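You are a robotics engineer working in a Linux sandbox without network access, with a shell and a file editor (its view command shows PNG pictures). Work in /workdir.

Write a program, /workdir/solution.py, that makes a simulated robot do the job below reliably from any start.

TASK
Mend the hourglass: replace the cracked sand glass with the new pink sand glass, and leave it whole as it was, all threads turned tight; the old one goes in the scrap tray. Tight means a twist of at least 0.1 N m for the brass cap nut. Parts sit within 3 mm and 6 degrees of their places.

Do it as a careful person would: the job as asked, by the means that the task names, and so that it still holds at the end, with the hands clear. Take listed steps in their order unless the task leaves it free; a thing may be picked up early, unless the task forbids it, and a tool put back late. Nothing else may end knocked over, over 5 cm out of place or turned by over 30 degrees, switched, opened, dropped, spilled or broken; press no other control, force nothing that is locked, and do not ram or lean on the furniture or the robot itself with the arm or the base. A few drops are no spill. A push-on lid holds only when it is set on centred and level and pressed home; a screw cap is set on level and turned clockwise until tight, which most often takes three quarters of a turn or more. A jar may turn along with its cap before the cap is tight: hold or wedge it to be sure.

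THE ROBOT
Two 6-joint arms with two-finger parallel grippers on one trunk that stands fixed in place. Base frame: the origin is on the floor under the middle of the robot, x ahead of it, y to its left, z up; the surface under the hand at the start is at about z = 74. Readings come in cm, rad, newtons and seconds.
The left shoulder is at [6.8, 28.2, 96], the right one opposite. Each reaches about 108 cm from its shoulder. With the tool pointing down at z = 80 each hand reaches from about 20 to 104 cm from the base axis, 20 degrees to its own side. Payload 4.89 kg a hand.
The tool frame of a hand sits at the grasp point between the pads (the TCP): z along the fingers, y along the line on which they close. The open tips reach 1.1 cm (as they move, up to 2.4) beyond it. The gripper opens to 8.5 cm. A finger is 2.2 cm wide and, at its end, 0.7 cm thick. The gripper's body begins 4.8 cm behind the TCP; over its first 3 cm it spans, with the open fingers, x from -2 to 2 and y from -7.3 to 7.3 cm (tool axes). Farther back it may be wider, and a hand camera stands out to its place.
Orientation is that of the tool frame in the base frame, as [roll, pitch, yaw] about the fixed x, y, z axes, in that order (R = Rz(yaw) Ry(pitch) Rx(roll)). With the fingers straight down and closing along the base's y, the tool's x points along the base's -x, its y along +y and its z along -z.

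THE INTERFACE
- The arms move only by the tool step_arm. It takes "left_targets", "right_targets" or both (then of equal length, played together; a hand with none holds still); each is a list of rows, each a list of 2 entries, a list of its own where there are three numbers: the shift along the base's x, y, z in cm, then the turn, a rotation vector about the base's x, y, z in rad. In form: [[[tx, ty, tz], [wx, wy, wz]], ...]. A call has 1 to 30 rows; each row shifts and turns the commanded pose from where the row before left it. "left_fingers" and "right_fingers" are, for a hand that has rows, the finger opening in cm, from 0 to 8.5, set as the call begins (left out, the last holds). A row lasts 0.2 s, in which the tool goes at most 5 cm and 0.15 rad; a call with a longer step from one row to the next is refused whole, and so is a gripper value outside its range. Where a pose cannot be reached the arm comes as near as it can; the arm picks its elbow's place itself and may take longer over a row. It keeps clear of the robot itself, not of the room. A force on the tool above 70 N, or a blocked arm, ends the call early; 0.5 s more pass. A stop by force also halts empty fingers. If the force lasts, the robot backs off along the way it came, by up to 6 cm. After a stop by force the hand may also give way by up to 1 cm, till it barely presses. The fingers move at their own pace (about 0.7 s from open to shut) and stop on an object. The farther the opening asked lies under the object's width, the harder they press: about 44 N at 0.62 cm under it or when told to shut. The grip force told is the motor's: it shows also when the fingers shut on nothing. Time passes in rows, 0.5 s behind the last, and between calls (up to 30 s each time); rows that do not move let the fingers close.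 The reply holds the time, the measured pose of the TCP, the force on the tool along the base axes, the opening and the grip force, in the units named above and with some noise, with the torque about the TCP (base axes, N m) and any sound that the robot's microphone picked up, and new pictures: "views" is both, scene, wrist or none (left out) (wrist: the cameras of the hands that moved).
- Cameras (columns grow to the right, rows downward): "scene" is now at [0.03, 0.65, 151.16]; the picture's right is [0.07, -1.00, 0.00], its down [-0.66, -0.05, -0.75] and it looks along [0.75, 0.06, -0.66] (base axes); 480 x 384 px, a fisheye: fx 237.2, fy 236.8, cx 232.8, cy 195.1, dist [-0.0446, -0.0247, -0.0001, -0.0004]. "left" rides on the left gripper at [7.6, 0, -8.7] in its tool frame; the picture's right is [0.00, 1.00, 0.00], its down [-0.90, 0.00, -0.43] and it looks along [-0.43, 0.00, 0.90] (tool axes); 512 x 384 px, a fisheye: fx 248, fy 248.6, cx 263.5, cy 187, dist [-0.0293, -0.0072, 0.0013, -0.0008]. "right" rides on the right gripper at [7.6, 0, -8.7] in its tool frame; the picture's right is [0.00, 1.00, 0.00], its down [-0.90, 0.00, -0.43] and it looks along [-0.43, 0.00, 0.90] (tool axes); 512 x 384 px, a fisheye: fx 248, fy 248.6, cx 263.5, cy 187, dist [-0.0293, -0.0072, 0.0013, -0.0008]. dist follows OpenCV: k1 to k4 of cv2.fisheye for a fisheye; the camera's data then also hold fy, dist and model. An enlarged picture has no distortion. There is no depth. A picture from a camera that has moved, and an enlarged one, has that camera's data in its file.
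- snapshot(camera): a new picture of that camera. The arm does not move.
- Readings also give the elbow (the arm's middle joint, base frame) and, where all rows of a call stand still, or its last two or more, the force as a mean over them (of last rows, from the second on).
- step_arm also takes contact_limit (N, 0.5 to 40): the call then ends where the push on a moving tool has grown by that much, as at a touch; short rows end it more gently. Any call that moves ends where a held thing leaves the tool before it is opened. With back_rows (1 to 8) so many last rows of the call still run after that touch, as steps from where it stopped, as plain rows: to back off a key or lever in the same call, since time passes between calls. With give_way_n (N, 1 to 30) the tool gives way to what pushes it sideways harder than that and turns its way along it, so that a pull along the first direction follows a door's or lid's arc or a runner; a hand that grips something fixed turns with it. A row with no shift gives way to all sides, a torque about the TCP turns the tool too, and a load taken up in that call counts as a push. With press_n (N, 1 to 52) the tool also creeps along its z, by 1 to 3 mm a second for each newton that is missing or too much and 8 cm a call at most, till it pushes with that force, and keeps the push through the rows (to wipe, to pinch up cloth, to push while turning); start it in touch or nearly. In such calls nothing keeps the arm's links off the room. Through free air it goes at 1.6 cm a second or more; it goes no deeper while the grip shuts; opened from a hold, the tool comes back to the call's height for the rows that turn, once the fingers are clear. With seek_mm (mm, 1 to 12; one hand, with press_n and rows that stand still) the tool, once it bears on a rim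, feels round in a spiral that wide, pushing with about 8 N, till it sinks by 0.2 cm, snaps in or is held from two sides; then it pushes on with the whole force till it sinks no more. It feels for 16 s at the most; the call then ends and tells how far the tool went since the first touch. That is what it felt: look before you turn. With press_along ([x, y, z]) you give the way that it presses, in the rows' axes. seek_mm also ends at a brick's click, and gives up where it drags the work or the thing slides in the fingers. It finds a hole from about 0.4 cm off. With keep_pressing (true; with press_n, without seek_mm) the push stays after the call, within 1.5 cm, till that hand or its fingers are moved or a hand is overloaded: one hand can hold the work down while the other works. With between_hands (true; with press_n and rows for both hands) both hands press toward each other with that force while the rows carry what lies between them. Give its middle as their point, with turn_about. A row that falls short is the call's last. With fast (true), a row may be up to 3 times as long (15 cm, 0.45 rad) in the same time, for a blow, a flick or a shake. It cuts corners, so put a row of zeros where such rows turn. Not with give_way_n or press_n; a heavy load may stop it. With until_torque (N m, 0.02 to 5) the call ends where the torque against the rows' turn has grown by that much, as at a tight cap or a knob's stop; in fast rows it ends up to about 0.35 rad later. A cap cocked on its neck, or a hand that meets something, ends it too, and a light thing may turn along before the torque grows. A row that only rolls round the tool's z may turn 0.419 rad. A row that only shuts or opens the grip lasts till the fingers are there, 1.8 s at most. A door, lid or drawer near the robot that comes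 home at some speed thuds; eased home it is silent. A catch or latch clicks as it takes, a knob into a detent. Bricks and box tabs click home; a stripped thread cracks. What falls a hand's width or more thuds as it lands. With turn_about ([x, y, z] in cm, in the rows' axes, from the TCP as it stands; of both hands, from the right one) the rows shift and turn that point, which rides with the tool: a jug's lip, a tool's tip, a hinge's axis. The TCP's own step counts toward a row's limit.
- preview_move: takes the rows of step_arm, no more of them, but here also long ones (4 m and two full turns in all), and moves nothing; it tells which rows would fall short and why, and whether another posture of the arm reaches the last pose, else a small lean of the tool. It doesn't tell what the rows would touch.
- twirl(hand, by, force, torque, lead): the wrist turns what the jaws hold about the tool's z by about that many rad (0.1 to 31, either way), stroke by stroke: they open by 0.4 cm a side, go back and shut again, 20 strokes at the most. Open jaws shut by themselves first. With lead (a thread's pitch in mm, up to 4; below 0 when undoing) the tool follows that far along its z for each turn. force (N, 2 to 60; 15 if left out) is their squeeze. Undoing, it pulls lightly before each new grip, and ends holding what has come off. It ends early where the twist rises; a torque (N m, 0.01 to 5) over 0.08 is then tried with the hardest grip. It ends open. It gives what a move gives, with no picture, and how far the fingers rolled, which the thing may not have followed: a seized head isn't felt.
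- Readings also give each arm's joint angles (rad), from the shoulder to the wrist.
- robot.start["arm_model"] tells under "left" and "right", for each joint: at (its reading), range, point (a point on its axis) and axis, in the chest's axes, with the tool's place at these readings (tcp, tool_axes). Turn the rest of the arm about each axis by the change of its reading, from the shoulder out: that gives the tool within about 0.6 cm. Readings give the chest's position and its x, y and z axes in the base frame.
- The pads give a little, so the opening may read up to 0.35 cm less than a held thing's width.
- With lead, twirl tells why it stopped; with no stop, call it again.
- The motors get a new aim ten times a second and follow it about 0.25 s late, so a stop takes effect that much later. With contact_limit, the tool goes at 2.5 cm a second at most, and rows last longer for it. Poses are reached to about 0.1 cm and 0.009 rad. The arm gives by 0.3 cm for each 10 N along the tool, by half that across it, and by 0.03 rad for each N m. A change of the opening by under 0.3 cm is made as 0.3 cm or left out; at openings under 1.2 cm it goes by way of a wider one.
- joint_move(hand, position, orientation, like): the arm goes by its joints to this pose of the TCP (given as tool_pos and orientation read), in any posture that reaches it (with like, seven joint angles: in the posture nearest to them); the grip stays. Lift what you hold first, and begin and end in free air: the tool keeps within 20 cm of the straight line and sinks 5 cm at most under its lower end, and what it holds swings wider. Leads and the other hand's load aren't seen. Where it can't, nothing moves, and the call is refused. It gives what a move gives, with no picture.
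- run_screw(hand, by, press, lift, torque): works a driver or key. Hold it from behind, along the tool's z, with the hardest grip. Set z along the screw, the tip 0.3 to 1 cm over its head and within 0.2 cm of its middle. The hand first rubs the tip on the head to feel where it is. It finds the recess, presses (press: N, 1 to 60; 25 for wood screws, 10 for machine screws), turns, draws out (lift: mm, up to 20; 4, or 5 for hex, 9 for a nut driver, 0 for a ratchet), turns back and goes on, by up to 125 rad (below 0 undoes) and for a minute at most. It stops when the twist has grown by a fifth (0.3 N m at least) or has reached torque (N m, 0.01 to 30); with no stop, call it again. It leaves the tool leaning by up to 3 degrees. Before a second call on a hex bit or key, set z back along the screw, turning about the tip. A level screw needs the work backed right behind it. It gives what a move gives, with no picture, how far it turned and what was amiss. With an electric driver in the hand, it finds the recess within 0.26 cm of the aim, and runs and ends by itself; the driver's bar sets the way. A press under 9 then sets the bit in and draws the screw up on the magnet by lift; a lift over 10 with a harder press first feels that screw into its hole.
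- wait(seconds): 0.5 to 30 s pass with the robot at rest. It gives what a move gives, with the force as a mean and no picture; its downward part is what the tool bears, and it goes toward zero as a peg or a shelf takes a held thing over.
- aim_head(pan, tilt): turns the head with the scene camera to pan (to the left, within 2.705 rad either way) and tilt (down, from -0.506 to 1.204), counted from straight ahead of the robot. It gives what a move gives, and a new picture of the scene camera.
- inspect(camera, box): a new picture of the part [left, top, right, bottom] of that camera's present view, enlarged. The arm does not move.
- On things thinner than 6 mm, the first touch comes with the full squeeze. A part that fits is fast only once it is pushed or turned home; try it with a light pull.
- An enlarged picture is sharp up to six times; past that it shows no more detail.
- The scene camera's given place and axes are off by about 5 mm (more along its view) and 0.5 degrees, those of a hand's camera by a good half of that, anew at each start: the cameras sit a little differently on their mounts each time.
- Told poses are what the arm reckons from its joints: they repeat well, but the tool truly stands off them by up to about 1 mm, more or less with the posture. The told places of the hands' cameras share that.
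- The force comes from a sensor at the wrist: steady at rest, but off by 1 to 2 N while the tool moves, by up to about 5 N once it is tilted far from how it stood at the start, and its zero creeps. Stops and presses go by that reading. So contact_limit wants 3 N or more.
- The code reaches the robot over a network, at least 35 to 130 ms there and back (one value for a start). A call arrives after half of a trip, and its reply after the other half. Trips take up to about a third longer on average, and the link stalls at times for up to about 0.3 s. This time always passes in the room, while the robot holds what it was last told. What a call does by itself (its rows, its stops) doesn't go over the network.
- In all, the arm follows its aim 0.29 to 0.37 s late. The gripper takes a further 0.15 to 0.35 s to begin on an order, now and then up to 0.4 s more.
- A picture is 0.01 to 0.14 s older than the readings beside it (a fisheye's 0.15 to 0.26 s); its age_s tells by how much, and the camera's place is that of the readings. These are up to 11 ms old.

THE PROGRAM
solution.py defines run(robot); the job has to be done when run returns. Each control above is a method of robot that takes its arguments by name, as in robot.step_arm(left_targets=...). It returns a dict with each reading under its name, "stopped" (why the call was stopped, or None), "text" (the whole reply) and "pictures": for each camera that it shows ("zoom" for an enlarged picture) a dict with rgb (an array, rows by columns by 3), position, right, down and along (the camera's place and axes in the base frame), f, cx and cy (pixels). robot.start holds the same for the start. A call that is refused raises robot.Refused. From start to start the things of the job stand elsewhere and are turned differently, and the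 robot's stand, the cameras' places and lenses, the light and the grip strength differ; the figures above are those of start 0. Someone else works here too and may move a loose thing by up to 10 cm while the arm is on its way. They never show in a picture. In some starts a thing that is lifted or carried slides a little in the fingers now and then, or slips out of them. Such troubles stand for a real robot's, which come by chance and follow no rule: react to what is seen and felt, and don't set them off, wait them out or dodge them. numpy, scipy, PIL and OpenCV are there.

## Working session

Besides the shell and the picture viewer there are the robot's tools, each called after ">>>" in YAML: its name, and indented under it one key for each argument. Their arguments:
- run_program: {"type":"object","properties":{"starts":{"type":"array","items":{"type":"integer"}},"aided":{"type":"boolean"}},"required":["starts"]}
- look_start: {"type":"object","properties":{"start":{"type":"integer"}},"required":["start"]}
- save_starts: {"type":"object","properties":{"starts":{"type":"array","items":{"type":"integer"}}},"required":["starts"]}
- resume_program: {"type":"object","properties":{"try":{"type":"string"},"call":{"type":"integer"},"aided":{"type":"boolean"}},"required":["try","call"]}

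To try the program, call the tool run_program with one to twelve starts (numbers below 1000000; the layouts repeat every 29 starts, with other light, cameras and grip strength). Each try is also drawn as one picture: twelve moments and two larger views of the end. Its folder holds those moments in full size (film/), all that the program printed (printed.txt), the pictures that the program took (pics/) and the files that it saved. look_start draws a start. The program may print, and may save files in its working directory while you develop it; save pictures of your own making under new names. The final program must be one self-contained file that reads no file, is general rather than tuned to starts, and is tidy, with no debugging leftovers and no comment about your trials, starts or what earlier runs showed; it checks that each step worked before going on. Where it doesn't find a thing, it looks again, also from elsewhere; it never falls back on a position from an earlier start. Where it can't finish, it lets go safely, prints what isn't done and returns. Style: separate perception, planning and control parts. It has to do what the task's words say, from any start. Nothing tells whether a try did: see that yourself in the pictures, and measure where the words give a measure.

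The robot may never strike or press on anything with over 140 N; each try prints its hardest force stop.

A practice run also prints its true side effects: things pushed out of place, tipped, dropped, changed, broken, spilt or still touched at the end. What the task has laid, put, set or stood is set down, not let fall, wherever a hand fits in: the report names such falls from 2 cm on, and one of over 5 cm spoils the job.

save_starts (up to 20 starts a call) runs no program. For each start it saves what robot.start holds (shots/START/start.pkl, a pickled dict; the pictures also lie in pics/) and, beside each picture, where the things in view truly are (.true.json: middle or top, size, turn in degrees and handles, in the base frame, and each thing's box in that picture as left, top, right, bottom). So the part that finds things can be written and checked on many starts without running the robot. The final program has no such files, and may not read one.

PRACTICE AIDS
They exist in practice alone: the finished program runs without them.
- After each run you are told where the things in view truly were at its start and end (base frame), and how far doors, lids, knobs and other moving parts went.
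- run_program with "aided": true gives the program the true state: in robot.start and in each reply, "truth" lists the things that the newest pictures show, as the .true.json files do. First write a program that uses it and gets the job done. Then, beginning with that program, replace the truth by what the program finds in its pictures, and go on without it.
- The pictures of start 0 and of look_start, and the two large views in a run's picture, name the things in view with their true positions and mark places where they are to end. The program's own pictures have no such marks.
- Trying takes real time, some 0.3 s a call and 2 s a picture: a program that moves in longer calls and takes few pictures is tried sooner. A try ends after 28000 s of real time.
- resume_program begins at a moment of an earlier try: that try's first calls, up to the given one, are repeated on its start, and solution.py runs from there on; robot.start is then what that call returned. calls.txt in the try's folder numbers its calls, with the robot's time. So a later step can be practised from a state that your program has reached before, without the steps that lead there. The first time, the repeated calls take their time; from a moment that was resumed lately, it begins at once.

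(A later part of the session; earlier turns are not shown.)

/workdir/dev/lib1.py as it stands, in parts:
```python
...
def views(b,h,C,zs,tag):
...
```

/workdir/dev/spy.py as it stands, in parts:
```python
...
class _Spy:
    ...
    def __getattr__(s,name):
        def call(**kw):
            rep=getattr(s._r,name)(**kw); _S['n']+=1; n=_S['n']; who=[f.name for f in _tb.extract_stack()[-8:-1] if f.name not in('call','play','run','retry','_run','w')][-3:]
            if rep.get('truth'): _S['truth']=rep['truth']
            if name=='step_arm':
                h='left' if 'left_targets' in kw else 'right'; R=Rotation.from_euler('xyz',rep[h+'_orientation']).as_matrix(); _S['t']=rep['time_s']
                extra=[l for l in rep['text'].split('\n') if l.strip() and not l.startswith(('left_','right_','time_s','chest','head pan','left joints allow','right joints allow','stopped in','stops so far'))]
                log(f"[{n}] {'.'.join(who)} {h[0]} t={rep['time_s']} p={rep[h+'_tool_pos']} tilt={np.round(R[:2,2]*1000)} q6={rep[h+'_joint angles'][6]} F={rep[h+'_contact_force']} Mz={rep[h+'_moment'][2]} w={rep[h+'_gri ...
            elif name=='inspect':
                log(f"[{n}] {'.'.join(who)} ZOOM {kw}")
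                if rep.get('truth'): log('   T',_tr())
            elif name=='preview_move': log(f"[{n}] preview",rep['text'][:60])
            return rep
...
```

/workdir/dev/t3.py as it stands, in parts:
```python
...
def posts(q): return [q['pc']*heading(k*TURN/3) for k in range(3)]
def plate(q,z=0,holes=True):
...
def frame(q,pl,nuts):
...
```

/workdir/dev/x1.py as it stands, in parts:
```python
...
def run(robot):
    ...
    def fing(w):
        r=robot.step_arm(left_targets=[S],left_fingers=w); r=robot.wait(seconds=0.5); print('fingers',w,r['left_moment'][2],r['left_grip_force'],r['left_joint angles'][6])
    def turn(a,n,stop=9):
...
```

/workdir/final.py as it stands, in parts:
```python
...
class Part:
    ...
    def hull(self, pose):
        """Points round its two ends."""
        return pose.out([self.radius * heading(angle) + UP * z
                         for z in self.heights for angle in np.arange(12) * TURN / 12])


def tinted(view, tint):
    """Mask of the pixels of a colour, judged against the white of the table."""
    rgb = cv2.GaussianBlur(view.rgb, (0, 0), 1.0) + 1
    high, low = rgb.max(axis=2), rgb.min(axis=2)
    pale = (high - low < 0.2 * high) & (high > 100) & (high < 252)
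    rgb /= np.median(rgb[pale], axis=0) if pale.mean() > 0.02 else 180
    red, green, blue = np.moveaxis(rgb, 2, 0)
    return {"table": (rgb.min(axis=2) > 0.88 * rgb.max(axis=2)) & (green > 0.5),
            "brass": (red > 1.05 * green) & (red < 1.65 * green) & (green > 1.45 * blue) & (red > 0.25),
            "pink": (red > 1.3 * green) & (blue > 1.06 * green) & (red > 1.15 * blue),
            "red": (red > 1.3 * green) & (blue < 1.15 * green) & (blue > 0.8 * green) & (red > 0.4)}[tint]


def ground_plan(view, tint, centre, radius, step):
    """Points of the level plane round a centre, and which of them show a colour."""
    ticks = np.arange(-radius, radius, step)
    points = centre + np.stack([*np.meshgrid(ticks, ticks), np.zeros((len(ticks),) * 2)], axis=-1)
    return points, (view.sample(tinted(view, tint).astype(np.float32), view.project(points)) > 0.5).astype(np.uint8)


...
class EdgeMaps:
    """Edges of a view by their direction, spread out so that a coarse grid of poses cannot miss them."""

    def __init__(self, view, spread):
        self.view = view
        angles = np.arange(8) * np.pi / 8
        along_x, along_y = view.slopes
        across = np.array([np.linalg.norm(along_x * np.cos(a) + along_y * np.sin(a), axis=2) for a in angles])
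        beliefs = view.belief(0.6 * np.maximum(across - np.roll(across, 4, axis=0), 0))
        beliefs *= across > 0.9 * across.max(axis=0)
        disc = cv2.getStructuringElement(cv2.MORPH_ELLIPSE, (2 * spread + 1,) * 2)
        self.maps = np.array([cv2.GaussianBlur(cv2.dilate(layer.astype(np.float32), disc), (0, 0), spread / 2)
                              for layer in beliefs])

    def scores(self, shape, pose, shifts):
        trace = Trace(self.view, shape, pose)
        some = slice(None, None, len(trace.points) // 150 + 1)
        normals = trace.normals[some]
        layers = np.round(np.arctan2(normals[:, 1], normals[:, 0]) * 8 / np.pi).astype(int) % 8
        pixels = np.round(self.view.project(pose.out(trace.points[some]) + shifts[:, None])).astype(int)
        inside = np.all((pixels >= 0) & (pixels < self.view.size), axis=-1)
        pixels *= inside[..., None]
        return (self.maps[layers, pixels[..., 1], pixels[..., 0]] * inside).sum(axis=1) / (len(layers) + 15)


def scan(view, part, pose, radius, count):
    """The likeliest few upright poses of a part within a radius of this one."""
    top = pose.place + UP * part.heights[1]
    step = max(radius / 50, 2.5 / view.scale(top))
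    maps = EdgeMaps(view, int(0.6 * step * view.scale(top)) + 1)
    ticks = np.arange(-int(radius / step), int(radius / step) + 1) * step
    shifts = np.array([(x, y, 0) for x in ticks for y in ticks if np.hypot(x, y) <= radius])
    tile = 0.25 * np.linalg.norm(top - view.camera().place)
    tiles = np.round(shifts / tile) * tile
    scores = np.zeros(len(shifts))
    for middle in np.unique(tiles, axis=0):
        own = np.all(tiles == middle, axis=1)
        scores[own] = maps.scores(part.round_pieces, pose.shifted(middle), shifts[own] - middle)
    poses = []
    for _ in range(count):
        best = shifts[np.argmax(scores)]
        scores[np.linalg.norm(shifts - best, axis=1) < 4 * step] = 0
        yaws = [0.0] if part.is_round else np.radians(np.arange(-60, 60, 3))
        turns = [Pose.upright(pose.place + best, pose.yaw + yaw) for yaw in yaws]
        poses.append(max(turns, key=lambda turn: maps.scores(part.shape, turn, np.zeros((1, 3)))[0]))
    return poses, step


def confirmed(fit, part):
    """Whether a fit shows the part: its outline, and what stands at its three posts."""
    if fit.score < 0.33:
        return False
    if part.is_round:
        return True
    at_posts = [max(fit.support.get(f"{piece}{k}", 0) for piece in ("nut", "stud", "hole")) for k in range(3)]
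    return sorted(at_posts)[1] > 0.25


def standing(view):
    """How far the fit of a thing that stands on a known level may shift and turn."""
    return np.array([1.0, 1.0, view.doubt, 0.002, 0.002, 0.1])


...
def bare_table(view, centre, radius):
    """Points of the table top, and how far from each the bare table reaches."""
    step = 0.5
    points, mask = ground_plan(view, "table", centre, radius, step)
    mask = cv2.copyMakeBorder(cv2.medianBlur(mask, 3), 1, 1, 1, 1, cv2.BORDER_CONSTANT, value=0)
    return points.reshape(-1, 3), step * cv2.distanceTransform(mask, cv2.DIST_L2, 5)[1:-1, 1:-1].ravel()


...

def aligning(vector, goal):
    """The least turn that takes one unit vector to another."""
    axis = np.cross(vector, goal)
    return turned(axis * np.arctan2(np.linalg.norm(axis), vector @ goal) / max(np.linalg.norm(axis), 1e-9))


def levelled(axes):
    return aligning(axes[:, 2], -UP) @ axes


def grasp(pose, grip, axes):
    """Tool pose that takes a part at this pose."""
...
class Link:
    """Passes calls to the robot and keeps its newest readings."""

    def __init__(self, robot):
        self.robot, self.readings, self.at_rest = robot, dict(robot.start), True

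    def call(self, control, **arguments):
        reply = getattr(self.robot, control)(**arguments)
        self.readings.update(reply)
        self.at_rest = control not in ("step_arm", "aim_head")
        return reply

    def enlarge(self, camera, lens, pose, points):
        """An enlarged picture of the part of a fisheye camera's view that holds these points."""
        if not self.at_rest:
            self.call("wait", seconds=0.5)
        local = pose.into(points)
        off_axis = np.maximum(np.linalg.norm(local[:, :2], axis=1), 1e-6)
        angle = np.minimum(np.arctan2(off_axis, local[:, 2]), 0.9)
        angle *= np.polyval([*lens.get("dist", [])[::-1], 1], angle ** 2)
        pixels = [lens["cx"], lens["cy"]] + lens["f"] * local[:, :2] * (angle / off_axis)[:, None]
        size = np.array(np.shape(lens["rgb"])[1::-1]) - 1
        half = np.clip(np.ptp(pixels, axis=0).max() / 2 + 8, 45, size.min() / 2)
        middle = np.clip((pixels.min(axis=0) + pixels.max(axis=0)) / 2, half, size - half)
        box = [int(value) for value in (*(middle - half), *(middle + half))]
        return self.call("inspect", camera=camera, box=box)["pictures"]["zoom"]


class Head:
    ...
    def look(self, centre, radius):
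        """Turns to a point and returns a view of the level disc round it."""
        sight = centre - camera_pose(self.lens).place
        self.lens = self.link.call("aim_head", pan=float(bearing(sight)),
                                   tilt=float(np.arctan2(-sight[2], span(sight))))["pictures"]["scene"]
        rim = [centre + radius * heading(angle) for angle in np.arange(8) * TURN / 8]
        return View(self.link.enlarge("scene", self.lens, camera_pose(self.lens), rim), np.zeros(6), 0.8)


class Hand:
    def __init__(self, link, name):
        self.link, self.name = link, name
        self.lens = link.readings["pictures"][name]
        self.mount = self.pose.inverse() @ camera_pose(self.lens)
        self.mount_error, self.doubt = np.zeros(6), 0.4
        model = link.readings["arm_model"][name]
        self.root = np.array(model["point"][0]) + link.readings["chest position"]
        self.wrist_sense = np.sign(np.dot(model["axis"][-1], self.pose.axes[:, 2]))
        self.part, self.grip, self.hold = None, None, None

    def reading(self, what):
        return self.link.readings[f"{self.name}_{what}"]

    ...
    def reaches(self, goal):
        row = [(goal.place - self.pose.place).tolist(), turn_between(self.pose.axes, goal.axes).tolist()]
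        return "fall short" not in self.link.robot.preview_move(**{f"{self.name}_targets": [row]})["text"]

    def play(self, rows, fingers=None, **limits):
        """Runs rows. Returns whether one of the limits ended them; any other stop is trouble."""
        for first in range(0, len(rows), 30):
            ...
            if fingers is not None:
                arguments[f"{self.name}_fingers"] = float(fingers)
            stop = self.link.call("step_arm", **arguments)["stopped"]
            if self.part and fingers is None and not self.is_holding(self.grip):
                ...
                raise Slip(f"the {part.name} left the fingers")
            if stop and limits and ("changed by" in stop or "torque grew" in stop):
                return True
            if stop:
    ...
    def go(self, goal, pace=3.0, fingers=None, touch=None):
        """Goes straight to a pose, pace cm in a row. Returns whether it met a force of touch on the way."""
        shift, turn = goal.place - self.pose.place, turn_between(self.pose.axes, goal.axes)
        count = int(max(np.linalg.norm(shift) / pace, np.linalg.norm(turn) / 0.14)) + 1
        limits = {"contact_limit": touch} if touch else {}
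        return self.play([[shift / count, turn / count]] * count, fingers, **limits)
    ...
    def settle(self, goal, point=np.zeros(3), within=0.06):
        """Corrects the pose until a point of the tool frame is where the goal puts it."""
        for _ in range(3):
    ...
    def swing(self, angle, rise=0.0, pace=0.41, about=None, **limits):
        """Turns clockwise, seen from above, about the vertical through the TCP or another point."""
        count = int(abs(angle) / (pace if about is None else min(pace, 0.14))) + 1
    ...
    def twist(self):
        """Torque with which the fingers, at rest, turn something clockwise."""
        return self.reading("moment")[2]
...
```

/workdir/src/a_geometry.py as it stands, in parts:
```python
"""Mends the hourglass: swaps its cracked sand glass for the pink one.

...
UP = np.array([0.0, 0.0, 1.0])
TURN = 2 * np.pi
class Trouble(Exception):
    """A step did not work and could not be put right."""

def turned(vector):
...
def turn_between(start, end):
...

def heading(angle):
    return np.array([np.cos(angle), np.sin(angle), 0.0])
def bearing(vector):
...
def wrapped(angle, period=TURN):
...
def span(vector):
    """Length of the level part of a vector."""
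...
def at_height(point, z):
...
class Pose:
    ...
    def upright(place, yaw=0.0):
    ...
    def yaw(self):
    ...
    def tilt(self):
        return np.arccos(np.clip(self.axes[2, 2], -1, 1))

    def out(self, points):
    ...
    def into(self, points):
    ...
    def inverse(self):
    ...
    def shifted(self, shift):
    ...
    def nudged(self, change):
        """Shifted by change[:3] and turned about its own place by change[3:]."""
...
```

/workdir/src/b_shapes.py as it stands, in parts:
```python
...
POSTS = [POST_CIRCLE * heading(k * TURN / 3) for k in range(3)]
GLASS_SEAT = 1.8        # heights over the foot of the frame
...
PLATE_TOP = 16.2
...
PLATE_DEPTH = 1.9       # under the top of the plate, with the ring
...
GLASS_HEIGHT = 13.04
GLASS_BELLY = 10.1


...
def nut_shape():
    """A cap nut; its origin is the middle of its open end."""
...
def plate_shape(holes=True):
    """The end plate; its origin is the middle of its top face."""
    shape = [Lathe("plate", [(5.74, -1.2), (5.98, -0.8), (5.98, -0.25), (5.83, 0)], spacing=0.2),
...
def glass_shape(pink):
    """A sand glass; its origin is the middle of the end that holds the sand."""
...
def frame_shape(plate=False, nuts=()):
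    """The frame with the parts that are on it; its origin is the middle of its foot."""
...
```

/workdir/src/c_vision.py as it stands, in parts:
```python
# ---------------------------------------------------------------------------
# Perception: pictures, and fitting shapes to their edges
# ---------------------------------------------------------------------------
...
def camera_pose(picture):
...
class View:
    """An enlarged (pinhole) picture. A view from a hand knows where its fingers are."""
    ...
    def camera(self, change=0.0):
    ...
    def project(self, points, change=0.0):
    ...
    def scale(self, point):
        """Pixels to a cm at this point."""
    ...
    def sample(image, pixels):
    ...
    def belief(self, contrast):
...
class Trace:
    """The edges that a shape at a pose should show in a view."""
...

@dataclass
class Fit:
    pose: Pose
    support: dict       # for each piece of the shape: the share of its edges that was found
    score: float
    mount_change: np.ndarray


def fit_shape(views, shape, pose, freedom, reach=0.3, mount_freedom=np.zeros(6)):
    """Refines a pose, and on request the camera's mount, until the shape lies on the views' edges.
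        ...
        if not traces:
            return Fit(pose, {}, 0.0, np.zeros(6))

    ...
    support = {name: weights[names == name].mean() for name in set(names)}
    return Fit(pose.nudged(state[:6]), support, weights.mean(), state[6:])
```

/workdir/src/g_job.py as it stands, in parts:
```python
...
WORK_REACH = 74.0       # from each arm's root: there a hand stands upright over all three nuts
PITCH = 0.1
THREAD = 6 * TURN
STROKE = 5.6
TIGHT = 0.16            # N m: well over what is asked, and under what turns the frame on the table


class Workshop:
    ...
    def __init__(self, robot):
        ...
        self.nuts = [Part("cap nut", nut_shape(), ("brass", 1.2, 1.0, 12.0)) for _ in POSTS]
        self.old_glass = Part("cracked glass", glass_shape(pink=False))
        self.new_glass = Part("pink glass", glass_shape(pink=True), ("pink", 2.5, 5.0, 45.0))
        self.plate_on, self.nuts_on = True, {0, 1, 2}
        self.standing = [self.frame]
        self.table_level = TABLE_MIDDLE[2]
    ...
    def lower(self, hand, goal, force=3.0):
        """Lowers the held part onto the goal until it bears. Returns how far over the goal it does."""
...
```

```bash
cd /workdir && mkdir -p old && cp -r src old/src_014 && python3 - <<'EOF'
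def sub(f,a,b):
    s=open(f).read(); assert s.count(a)==1,(f,a,s.count(a))
    open(f,'w').write(s.replace(a,b))
c='src/c_vision.py'
sub(c,'''    score: float
    mount_change''','''    score: float
    points: int         # how many points of its edges were in sight
    mount_change''')
sub(c,"return Fit(pose, {}, 0.0, np.zeros(6))","return Fit(pose, {}, 0.0, 0, np.zeros(6))")
sub(c,"weights.mean(), state[6:])","weights.mean(), len(weights), state[6:])")
sub('src/a_geometry.py','''    """A step did not work and could not be put right."""''','''    """A step did not work."""''')
sub('src/a_geometry.py','''def heading(angle):''','''def aligning(vector, goal):
    """The least turn that takes one unit vector to another."""
    axis = np.cross(vector, goal)
    return turned(axis * np.arctan2(np.linalg.norm(axis), vector @ goal) / max(np.linalg.norm(axis), 1e-9))


def angle_between(vector, other):
    return np.arctan2(np.linalg.norm(np.cross(vector, other)), np.dot(vector, other))


def heading(angle):''')
sub('src/a_geometry.py','''return np.arccos(np.clip(self.axes[2, 2], -1, 1))''','''return angle_between(self.axes[:, 2], UP)''')
sub('src/a_geometry.py','''@dataclass
class Pose:''','''def circle(centre, radius, count=12):
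    return np.array([centre + radius * heading(k * TURN / count) for k in range(count)])


@dataclass
class Pose:''')
sub('src/b_shapes.py','''GLASS_BELLY = 10.1
''','''PITCH = 0.1
THREAD = 0.6            # a nut starts on its thread this high over its seat
BOARD_THICKNESS = 0.7
TRAY_SIZE = np.array([12.0, 18.0])
TRAY_FLOOR, TRAY_RIM = 0.4, 3.0
''')
EOF
cat > src/d_finding.py <<'EOF'


# ---------------------------------------------------------------------------
# Perception: finding the parts
# ---------------------------------------------------------------------------

LOOSE = np.array([0.5, 0.5, 0.5, 0.1, 0.1, 0.15])
MOUNTED, STANDING, HELD, ASTRAY = "mounted", "standing", "held", "astray"


@dataclass(eq=False)
class Part:
    """A thing of the job: how it looks, where it belongs in the frame, and where it was last seen."""
    name: str
    shape: list
    state: str
    seat: np.ndarray = None
    tint: tuple = None      # colour of a patch on it, the patch's height, its least and greatest area
    foot: float = 0.0       # height over its origin of what it stands on
    pose: Pose = field(default_factory=lambda: Pose(np.zeros(3)))

    @property
    def heights(self):
        ends = [lathe.at[2] + lathe.profile[k, 1] for lathe in self.shape for k in (0, -1)]
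        return self.foot, max(ends)

    @property
    def radius(self):
        return max(span(lathe.at) + lathe.profile[:, 0].max() for lathe in self.shape)

    @property
    def round_pieces(self):
        return [lathe for lathe in self.shape if span(lathe.at) == 0]

    @property
    def is_round(self):
        return len(self.round_pieces) == len(self.shape)

    def stand_at(self, pose, levels=None):
        """Takes over a pose, set upright on the nearest of some levels or on its own."""
        heights = [self.pose.place[2]] if levels is None else np.array(levels) - self.foot
        self.pose = Pose.upright(at_height(pose.place, min(heights, key=lambda z: abs(z - pose.place[2]))), pose.yaw)

    def hull(self, pose):
        """Points round its two ends."""
        return pose.out(np.vstack([circle(UP * z, self.radius) for z in self.heights]))


def tinted(view, tint):
    """Mask of the pixels of a colour, judged against the white of the table."""
    rgb = cv2.GaussianBlur(view.rgb, (0, 0), 1.0) + 1
    high, low = rgb.max(axis=2), rgb.min(axis=2)
    pale = (high - low < 0.2 * high) & (high > 100) & (high < 252)
    rgb /= np.median(rgb[pale], axis=0) if pale.mean() > 0.02 else 180
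    red, green, blue = np.moveaxis(rgb, 2, 0)
    return {"table": (rgb.min(axis=2) > 0.88 * rgb.max(axis=2)) & (green > 0.5),
            "brass": (red > 1.05 * green) & (red < 1.65 * green) & (green > 1.45 * blue) & (red > 0.25),
            "pink": (red > 1.3 * green) & (blue > 1.06 * green) & (red > 1.15 * blue),
            "red": (red > 1.3 * green) & (blue < 1.15 * green) & (blue > 0.8 * green) & (red > 0.4)}[tint]


def ground_plan(view, tint, centre, radius, step):
    """Points of the level plane round a centre, and which of them show a colour."""
    ticks = np.arange(-radius, radius, step)
    points = centre + np.stack([*np.meshgrid(ticks, ticks), np.zeros((len(ticks),) * 2)], axis=-1)
    return points, (view.sample(tinted(view, tint).astype(np.float32), view.project(points)) > 0.5).astype(np.uint8)


def patches(view, tint, centre, radius, step=0.2):
    """Pose, area and (short, long) sides of each patch of a colour on the level of centre, nearest first."""
    points, mask = ground_plan(view, tint, centre, radius, step)
    mask = cv2.morphologyEx(mask, cv2.MORPH_CLOSE, np.ones((3, 3), np.uint8))
    found = []
    for outline in cv2.findContours(mask, cv2.RETR_EXTERNAL, cv2.CHAIN_APPROX_SIMPLE)[0]:
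        middle, sides, angle = cv2.minAreaRect(outline)
        pose = Pose.upright(points[0, 0] + step * np.r_[middle, 0], np.radians(angle + 90 * (sides[0] > sides[1])))
        found.append((pose, cv2.contourArea(cv2.convexHull(outline)) * step ** 2, np.sort(sides) * step))
    return sorted(found, key=lambda patch: span(patch[0].place - centre))


class EdgeMaps:
    """Edges of a view by their direction, spread out so that a coarse grid of poses cannot miss them."""

    def __init__(self, view, spread):
        self.view = view
        angles = np.arange(8) * np.pi / 8
        along_x, along_y = view.slopes
        across = np.array([np.linalg.norm(along_x * np.cos(a) + along_y * np.sin(a), axis=2) for a in angles])
        beliefs = view.belief(0.6 * np.maximum(across - np.roll(across, 4, axis=0), 0))
        beliefs *= across > 0.9 * across.max(axis=0)
        disc = cv2.getStructuringElement(cv2.MORPH_ELLIPSE, (2 * spread + 1,) * 2)
        self.maps = np.array([cv2.GaussianBlur(cv2.dilate(layer.astype(np.float32), disc), (0, 0), spread / 2)
                              for layer in beliefs])

    def scores(self, shape, pose, shifts):
        trace = Trace(self.view, shape, pose)
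        some = slice(None, None, len(trace.points) // 150 + 1)
        normals = trace.normals[some]
        layers = np.round(np.arctan2(normals[:, 1], normals[:, 0]) * 8 / np.pi).astype(int) % 8
        pixels = np.round(self.view.project(pose.out(trace.points[some]) + shifts[:, None])).astype(int)
        inside = np.all((pixels >= 0) & (pixels < self.view.size), axis=-1)
        pixels *= inside[..., None]
        return (self.maps[layers, pixels[..., 1], pixels[..., 0]] * inside).sum(axis=1) / (len(layers) + 15)


def scan(view, part, pose, radius, count):
    """The likeliest few upright poses of a part within a radius of this one."""
    top = pose.place + UP * part.heights[1]
    step = max(radius / 50, 2.5 / view.scale(top))
    maps = EdgeMaps(view, int(0.6 * step * view.scale(top)) + 1)
    ticks = np.arange(-int(radius / step), int(radius / step) + 1) * step
    shifts = np.array([(x, y, 0) for x in ticks for y in ticks if np.hypot(x, y) <= radius])
    tile = 0.25 * np.linalg.norm(top - view.camera().place)
    tiles = np.round(shifts / tile) * tile
    scores = np.zeros(len(shifts))
    for middle in np.unique(tiles, axis=0):
        own = np.all(tiles == middle, axis=1)
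        scores[own] = maps.scores(part.round_pieces, pose.shifted(middle), shifts[own] - middle)
    poses = []
    for _ in range(count):
        best = shifts[np.argmax(scores)]
        scores[np.linalg.norm(shifts - best, axis=1) < 4 * step] = 0
        yaws = [0.0] if part.is_round else np.radians(np.arange(-60, 60, 3))
        turns = [Pose.upright(pose.place + best, pose.yaw + yaw) for yaw in yaws]
        poses.append(max(turns, key=lambda turn: maps.scores(part.shape, turn, np.zeros((1, 3)))[0]))
    return poses, step


def confirmed(fit, part):
    """Whether a fit shows the part: its outline, and what stands at its three posts."""
    at_posts = [max(fit.support.get(f"{piece}{k}", 0) for piece in ("nut", "stud", "hole")) for k in range(3)]
    return fit.score > 0.33 and fit.points > 50 and (part.is_round or sorted(at_posts)[1] > 0.2)


def best_of(fits, part):
    return max((fit for fit in fits if confirmed(fit, part)), key=lambda fit: fit.score, default=None)


def standing(view):
    """How far the fit of a thing that stands on a known level may shift and turn."""
    return np.array([1.0, 1.0, view.doubt, 0.002, 0.002, 0.1])


def track(view, part):
    """The part's fit if it still stands about where it did."""
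    return best_of([fit_shape([view], part.shape, part.pose, standing(view), 0.35 + view.doubt)], part)


def spot(view, part, centre, radius, levels, taken=(), freedom=None):
    """The best fit of the part on one of these levels within a radius of centre, but not at a place that is taken."""
    freedom = standing(view) if freedom is None else freedom
    fits = []
    for level in levels:
        start = Pose.upright(at_height(centre, level - part.foot), part.pose.yaw)
        areas = [(start, radius, 3)]
        if part.tint and radius > 2.5:
            tint, height, least, most = part.tint
            areas = [(Pose.upright(patch.place - UP * height), 1.5, 1)
                     for patch, area, _ in patches(view, tint, start.place + UP * height, radius + 2)
                     if least < area < most][:5]
        for area in areas:
            poses, step = scan(view, part, *area)
            fits += [fit_shape([view], part.shape, pose, freedom, 1.5 * step + freedom[2]) for pose in poses]
    return best_of([fit for fit in fits if all(span(fit.pose.place - place) > 1.5 for place in taken)], part)


def fit_loose(view, part, pivot):
    """The fit of a part that may have shifted from its pose, or swung about the place and y axis of a pivot."""
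    fit = best_of([fit_shape([view], part.shape, part.pose, LOOSE, reach) for reach in (0.25, 0.7)], part)
    if fit and fit.score > 0.45:
        return fit
    local = pivot.inverse() @ part.pose
    starts = [pivot.nudged(np.r_[-UP * slide, pivot.axes[:, 1] * swing]) @ local
              for slide in (0.0, 0.6, 1.2) for swing in (0.0, -0.15, 0.15, -0.35, 0.35)]
    return best_of([fit_shape([view], part.shape, start, LOOSE, 0.5) for start in starts] + [fit] * bool(fit), part)


def nut_height(view, nut, seat):
    """How high a nut is over its seat, or None if it is not on its stud."""
    freedom = np.array([0.04, 0.04, 0.3, 0.01, 0.01, 0.0])
    fit = best_of([fit_shape([view], nut.shape, seat.shifted(UP * raised), freedom, 0.2)
                   for raised in np.linspace(0, THREAD, 3)], nut)
    return fit and fit.pose.place[2] - seat.place[2]


def spot_tray(view, centre, radius):
    """Pose of the red scrap tray, whose foot is on the level of centre."""
    found = patches(view, "red", centre + UP * (TRAY_RIM - 0.7), radius, 0.3)
    trays = [(np.abs(sides - TRAY_SIZE).max(), pose) for pose, _, sides in found]
    misfit, pose = min(trays, key=lambda tray: tray[0], default=(np.inf, None))
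    return Pose(at_height(pose.place, centre[2]), pose.axes) if misfit < 4.0 else None


def bare_table(view, centre, radius):
    """Points of the table top, and how far from each the bare table reaches."""
    step = 0.5
    points, mask = ground_plan(view, "table", centre, radius, step)
    mask = cv2.copyMakeBorder(cv2.medianBlur(mask, 3), 1, 1, 1, 1, cv2.BORDER_CONSTANT, value=0)
    return points.reshape(-1, 3), step * cv2.distanceTransform(mask, cv2.DIST_L2, 5)[1:-1, 1:-1].ravel()


def calibrate(views, part, mount_freedom):
    """Corrects the mount error that these views of a standing part share. Returns whether they then agree."""
    mount_error, level = views[0].mount_error, part.pose.place[2]
    singles = [spot(view, part, part.pose.place, 7 * mount_freedom[0], [level + part.foot]) for view in views]
    pairs = [(view, fit) for view, fit in zip(views, singles) if fit]
    if len(pairs) < max(2, len(views) - 1):
        return False
    system = np.vstack([np.c_[np.eye(3)[:, :2], -view.camera().axes * mount_freedom[:3]] for view, _ in pairs]
                       + [np.c_[np.zeros((3, 2)), 0.03 * np.eye(3)]])
    seen = np.concatenate([fit.pose.place - UP * level for _, fit in pairs] + [np.zeros(3)])
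    solution = np.linalg.lstsq(system, seen, rcond=None)[0]
    before, pose = mount_error.copy(), Pose.upright([*solution[:2], level], pairs[0][1].pose.yaw)
    mount_error[:3] += solution[2:] * mount_freedom[:3]
    for reach in (0.25, 0.1):
        fit = fit_shape(views, part.shape, pose, np.array([1.0, 1.0, 0.01, 0.002, 0.002, 0.1]), reach, mount_freedom)
        mount_error += fit.mount_change
        pose = fit.pose
    if fit.score < 0.8 * np.mean([single.score for _, single in pairs]):
        mount_error[:] = before
        return False
    part.stand_at(pose)
    return True


class Scene:
    """What is known of the things on the table."""

    def __init__(self, table_level):
        self.table_level = table_level
        self.table = self.tray = None
        self.frame = Part("hourglass", [], STANDING)
        self.plate = Part("end plate", plate_shape(), MOUNTED, UP * PLATE_TOP, foot=-PLATE_DEPTH)
        self.nuts = [Part("cap nut", nut_shape(), MOUNTED, post + UP * PLATE_TOP, ("brass", 1.2, 1.0, 12.0))
                     for post in POSTS]
        self.old_glass = Part("cracked glass", glass_shape(pink=False), MOUNTED, UP * GLASS_SEAT)
        self.new_glass = Part("pink glass", glass_shape(pink=True), STANDING, UP * GLASS_SEAT, ("pink", 2.5, 5.0, 45.0))
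        self.note(self.frame, STANDING)

    @property
    def board_level(self):
        return self.table_level + BOARD_THICKNESS

    @property
    def levels(self):
        return [self.table_level, self.board_level]

    def note(self, part, state):
        part.state = state
        self.frame.shape = frame_shape(self.plate.state == MOUNTED,
                                       [k for k, nut in enumerate(self.nuts) if nut.state == MOUNTED])

    def standing(self, but=None):
        return [part for part in (self.frame, self.plate, *self.nuts, self.old_glass, self.new_glass)
                if part.state == STANDING and part is not but]

    def seat(self, part, frame=None):
        return (frame or self.frame.pose) @ Pose(part.seat)

    def in_tray(self, place):
        return np.all(np.abs(self.tray.into(place)[:2]) < TRAY_SIZE / 2 - 1.0)

    def obstacles(self, margin, but=None):
        """Middle, radius and top of upright cylinders that hold the standing parts and the tray's walls."""
        found = [(part.pose.place, part.radius, part.hull(part.pose)[:, 2].max()) for part in self.standing(but)]
        for way in circle(np.zeros(3), 1.0, 40):
            wall = self.tray.out(way / np.abs(way[:2] / (TRAY_SIZE / 2)).max())
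            found.append((wall, 1.2, wall[2] + TRAY_RIM))
        return [(middle, radius + margin, top + min(margin, 0.6)) for middle, radius, top in found]
EOF
cat > src/e_planning.py <<'EOF'


# ---------------------------------------------------------------------------
# Planning
# ---------------------------------------------------------------------------

FINGERS_DOWN = np.diag([-1.0, 1.0, -1.0])
FINGER_REACH = 2.42     # of the nearly shut fingers, beyond the TCP
FINGER_HALF_WIDTH = 1.1
OPEN = 8.5


@dataclass
class Grip:
    """How a part is held."""
    height: float       # of the pads' hold over the part's origin
    beyond: float       # how far that point lies beyond the TCP
    open: float         # opening on the way in and out
    shut: float         # opening asked for to hold it
    width: float        # opening that it then reads
    stand_off: float    # from how far over the grasp the part is looked at
    lean: float = 0.0   # of the hand against the part's axis, to fit it in the frame
    play: float = 0.07  # how far the hand may be off that lean


GLASS_GRIP = Grip(9.76, 1.1, 5.9, 4.2, 4.75, 7.0, np.radians(17.5))
GRIPS = {"cap nut": Grip(1.17, 1.58, 3.2, 1.7, 2.05, 4.5),
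         "end plate": Grip(0.8, 1.8, 3.6, 1.4, 2.0, 5.5, play=0.45),
         "hourglass": Grip(PLATE_TOP + 0.8, 1.8, 3.6, 0.0, 2.0, 5.5),
         "cracked glass": GLASS_GRIP,
         "pink glass": GLASS_GRIP}


def pointing(yaw=0.0, lean=0.0):
    """Tool axes with the fingers down, leaning so that they point towards the heading yaw."""
    return turned(UP * yaw) @ turned([0, -lean, 0]) @ FINGERS_DOWN


def levelled(axes):
    return aligning(axes[:, 2], -UP) @ axes


def grasp(part, axes, pose=None):
    """Tool pose that takes a part. A leaning hand takes it higher, so that the fingertips reach no lower."""
    grip, pose = GRIPS[part.name], pose or part.pose
    height = grip.height + FINGER_HALF_WIDTH * np.sin(angle_between(-axes[:, 2], pose.axes[:, 2]))
    return Pose(pose.out(UP * height) - axes[:, 2] * grip.beyond, axes)


def grasp_choices(part, pose, outward, obstacles):
    """Grasps of a standing part in which the hand is clear of the obstacles, the handiest first."""
    grip = GRIPS[part.name]
    hull = hand_hull(grip.open)
    choices = [(side, lean) for side in np.arange(-4, 5) * 0.55 for lean in np.arange(0, 0.7 - grip.lean, 0.1)]
    for side, lean in sorted(choices, key=lambda choice: abs(choice[0]) + 12 * choice[1]):
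        goal = grasp(part, pointing(outward + side, grip.lean + lean), pose)
        if is_clear(goal.out(hull), obstacles):
            yield goal


def between_posts(frame, outward):
    """Tool axes for a glass in the frame: leaning over one post keeps the finger links off the other two."""
    return pointing(outward + wrapped(frame.yaw + np.pi - outward, TURN / 3), GLASS_GRIP.lean)


def is_fit_for_frame(part, hold):
    """Whether a part that is held like this can be put into the frame."""
    grip = GRIPS[part.name]
    ideal = grasp(part, pointing(0.0, grip.lean), Pose(np.zeros(3))).inverse()
    point = UP * grip.height
    return (angle_between(hold.axes[:, 2], ideal.axes[:, 2]) < grip.play
            and np.linalg.norm(hold.out(point) - ideal.out(point)) < 0.9)


def setting(hold, place, axes, yaw=None):
    """Tool pose, near these axes, that stands the held part upright at a place (and turned to a yaw)."""
    axes = aligning(axes @ hold.axes[:, 2], UP) @ axes
    if yaw is not None:
        axes = turned(UP * wrapped(yaw - bearing(axes @ hold.axes[:, 0]))) @ axes
    return Pose(place - axes @ hold.place, axes)


def hand_hull(opening):
    """Points on the outside of fingers, gripper, camera and wrist, in the tool frame."""
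    tips, links = opening / 2 + 1.0, 4.6 + 0.32 * opening
    depths, widths, lengths = zip((-22.0, 12.0, 12.0), (-17.0, 5.0, 5.0), (-12.0, 4.5, 4.5), (-8.0, 3.0, links),
                                  (-3.5, 2.0, links), (-1.5, 2.0, (tips + links) / 2 + 0.5), (0.0, 1.1, tips + 0.5),
                                  (FINGER_REACH, 1.1, tips))
    points = [(a * np.interp(z, depths, widths), b * np.interp(z, depths, lengths), z)
              for z in np.linspace(depths[0], depths[-1], 17) for a in (-1, 0, 1) for b in (-1, -0.5, 0, 0.5, 1)]
    points += [(x, y, z) for x in (5.0, 7.6, 10.2) for y in (-2.6, 0.0, 2.6) for z in (-7.0, -12.0)]
    return np.array(points)


def is_clear(points, obstacles):
    for middle, radius, top in obstacles:
        low = points[points[:, 2] < top]
        if np.any(np.linalg.norm((low - middle)[:, :2], axis=1) < radius):
            return False
    return True


def crossing(points, start, goal, floor, obstacles):
    """The lowest ends, over two poses and not under floor, of a straight way that takes these tool points clear."""
    turn = turn_between(start.axes, goal.axes)
    shares = np.linspace(0, 1, int(span(goal.place - start.place) + 8 * np.linalg.norm(turn)) + 2)
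    while True:
        first, last = (Pose(at_height(pose.place, max(pose.place[2], floor)), pose.axes) for pose in (start, goal))
        swept = [first.nudged(share * np.r_[last.place - first.place, turn]).out(points) for share in shares]
        if is_clear(np.vstack(swept), obstacles):
            return first, last
        floor = max(floor, min(start.place[2], goal.place[2])) + 1.0


def free_spot(table, wish, room, taken, within):
    """The point of the bare table nearest to a wish with this much room, outside some discs and inside others."""
    points, bare = table
    good = bare >= room
    for middle, radius in taken:
        good &= np.linalg.norm((points - middle)[:, :2], axis=1) >= radius
    for middle, radius in within:
        good &= np.linalg.norm((points - middle)[:, :2], axis=1) <= radius
    if not good.any():
        raise Trouble("there is no free spot on the table")
    return points[good][np.argmin(np.linalg.norm((points[good] - wish)[:, :2], axis=1))]


def tray_spots(tray, root):
    """Places on the tray's floor, from near its middle to its corner next to an arm's root."""
    corner = np.r_[np.sign(tray.into(root)[:2]) * (TRAY_SIZE / 2 - 3.8), 0.0]
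    return [tray.out(share * corner + UP * TRAY_FLOOR) for share in (0.3, 0.65, 1.0)]
EOF
cat > src/f_control.py <<'EOF'


# ---------------------------------------------------------------------------
# Control: the robot's head and hands
# ---------------------------------------------------------------------------

STILL = [[0.0, 0.0, 0.0], [0.0, 0.0, 0.0]]


class Link:
    """Passes calls to the robot and keeps its newest readings."""

    def __init__(self, robot):
        self.robot, self.readings, self.at_rest = robot, dict(robot.start), True

    def call(self, control, **arguments):
        try:
            reply = getattr(self.robot, control)(**arguments)
        except self.robot.Refused as refusal:
            raise Trouble(f"the robot refused {control}: {refusal}") from refusal
        if control != "preview_move":
            self.readings.update(reply)
            self.at_rest = control not in ("step_arm", "aim_head")
        return reply

    def enlarge(self, camera, lens, pose, points):
        """An enlarged picture of the part of a fisheye camera's view that holds these points."""
        if not self.at_rest:
            self.call("wait", seconds=0.5)
        local = pose.into(points)
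        off_axis = np.maximum(np.linalg.norm(local[:, :2], axis=1), 1e-6)
        angle = np.minimum(np.arctan2(off_axis, local[:, 2]), 0.9)
        angle *= np.polyval([*lens.get("dist", [])[::-1], 1], angle ** 2)
        pixels = [lens["cx"], lens["cy"]] + lens["f"] * local[:, :2] * (angle / off_axis)[:, None]
        size = np.array(np.shape(lens["rgb"])[1::-1]) - 1
        half = np.clip(np.ptp(pixels, axis=0).max() / 2 + 8, 45, size.min() / 2)
        middle = np.clip((pixels.min(axis=0) + pixels.max(axis=0)) / 2, half, size - half)
        box = [int(value) for value in (*(middle - half), *(middle + half))]
        return self.call("inspect", camera=camera, box=box)["pictures"]["zoom"]


class Head:
    def __init__(self, link):
        self.link, self.lens = link, link.readings["pictures"]["scene"]

    def look(self, centre, radius):
        """Turns to a point and returns a view of the level disc round it."""
        sight = centre - camera_pose(self.lens).place
        self.lens = self.link.call("aim_head", pan=float(bearing(sight)),
                                   tilt=float(np.arctan2(-sight[2], span(sight))))["pictures"]["scene"]
        picture = self.link.enlarge("scene", self.lens, camera_pose(self.lens), circle(centre, radius))
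        return View(picture, np.zeros(6), 0.8)


class Hand:
    def __init__(self, link, name):
        self.link, self.name = link, name
        self.lens = link.readings["pictures"][name]
        self.mount = self.pose.inverse() @ camera_pose(self.lens)
        self.mount_error, self.doubt = np.zeros(6), 0.4
        model = link.readings["arm_model"][name]
        self.root = np.array(model["point"][0]) + link.readings["chest position"]
        self.wrist_sense = np.sign(np.dot(model["axis"][-1], self.pose.axes[:, 2]))
        self.part, self.hold = None, None       # what it carries, and that part's pose in the tool frame

    def reading(self, what):
        return self.link.readings[f"{self.name}_{what}"]

    @property
    def pose(self):
        return Pose(np.array(self.reading("tool_pos"), float),
                    Rotation.from_euler("xyz", self.reading("orientation")).as_matrix())

    @property
    def opening(self):
        return self.reading("grip_width")

    @property
    def roll(self):
        """Angle of the wrist, clockwise from the middle of its range."""
        return self.wrist_sense * self.reading("joint angles")[-1]

    @property
    def twist(self):
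        """Torque with which the fingers, at rest, turn something clockwise."""
        return self.reading("moment")[2]

    def outward(self, point):
        return bearing(point - self.root)

    def look(self, points):
        picture = self.link.enlarge(self.name, self.lens, self.pose @ self.mount, points)
        self.check_grip()
        return View(picture, self.mount_error, self.doubt, camera_pose(picture) @ self.mount.inverse(), self.opening)

    def reaches(self, goal, spare=1.5):
        shift = goal.place + spare * heading(self.outward(goal.place)) - self.pose.place
        row = [shift.tolist(), turn_between(self.pose.axes, goal.axes).tolist()]
        return "fall short" not in self.link.call("preview_move", **{f"{self.name}_targets": [row]})["text"]

    def drawn_in(self, goal):
        """The pose itself if it is in reach, else one that is nearer to the arm's root."""
        poses = (goal.shifted(-back * heading(self.outward(goal.place))) for back in np.arange(0, 21, 3))
        return next((pose for pose in poses if span(pose.place - self.root) < 72 or self.reaches(pose, 0.5)), goal)

    def is_gripping(self, part):
        return abs(self.opening - GRIPS[part.name].width) < 0.6 and self.reading("grip_force") > 3

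    def check_grip(self):
        if self.part and not self.is_gripping(self.part):
            part, self.part = self.part, None
            part.pose, part.state = self.pose @ self.hold, ASTRAY
            raise Trouble(f"the {part.name} has left the fingers")

    def play(self, rows, fingers=None, **limits):
        """Runs rows. Returns whether one of the limits ended them; any other stop is trouble."""
        for first in range(0, len(rows), 30):
            arguments = {f"{self.name}_targets": np.array(rows[first:first + 30], float).tolist(), **limits}
            if fingers is not None:
                arguments[f"{self.name}_fingers"] = float(fingers)
            stop = self.link.call("step_arm", **arguments)["stopped"]
            self.check_grip()
            if stop and limits and ("changed by" in stop or "torque grew" in stop):
                return True
            if stop:
                raise Trouble(f"the {self.name} arm was stopped ({stop})")
        return False

    def set_fingers(self, opening):
        self.play([STILL], opening)

    def go(self, goal, pace=3.0, fingers=None, touch=None):
        """Goes straight to a pose, pace cm in a row. Returns whether it met a force of touch on the way."""
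        shift, turn = goal.place - self.pose.place, turn_between(self.pose.axes, goal.axes)
        count = int(max(np.linalg.norm(shift) / pace, np.linalg.norm(turn) / 0.14)) + 1
        limits = {"contact_limit": touch} if touch else {}
        return self.play([[shift / count, turn / count]] * count, fingers, **limits)

    def rise(self, height, pace=1.0, touch=None):
        return self.go(self.pose.shifted(UP * height), pace, touch=touch)

    def settle(self, goal, point=np.zeros(3), within=0.06):
        """Corrects the pose until a point of the tool frame is where the goal puts it."""
        for _ in range(3):
            if span(goal.out(point) - self.pose.out(point)) < within and abs(goal.place[2] - self.pose.place[2]) < 0.15:
                break
            self.go(goal, 0.5)

    def swing(self, angle, rise=0.0, pace=0.41, about=None, **limits):
        """Turns clockwise, seen from above, about the vertical through the TCP or another point."""
        count = int(abs(angle) / (pace if about is None else min(pace, 0.14))) + 1
        arm = np.zeros(3) if about is None else self.pose.place - about
        path = np.array([turned(-UP * angle * k / count) @ arm for k in range(count + 1)])
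        return self.play([[step + UP * rise / count, -UP * angle / count] for step in np.diff(path, axis=0)], **limits)

    def wind(self, roll):
        """Rolls the wrist to this angle."""
        axis, angle = self.pose.axes[:, 2], roll - self.roll
        if angle_between(axis, -UP) < 0.02:
            axis = -UP
        count = int(abs(angle) / 0.41) + 1
        self.play([[np.zeros(3), axis * angle / count]] * count)
EOF
```

```text
(no output)
```

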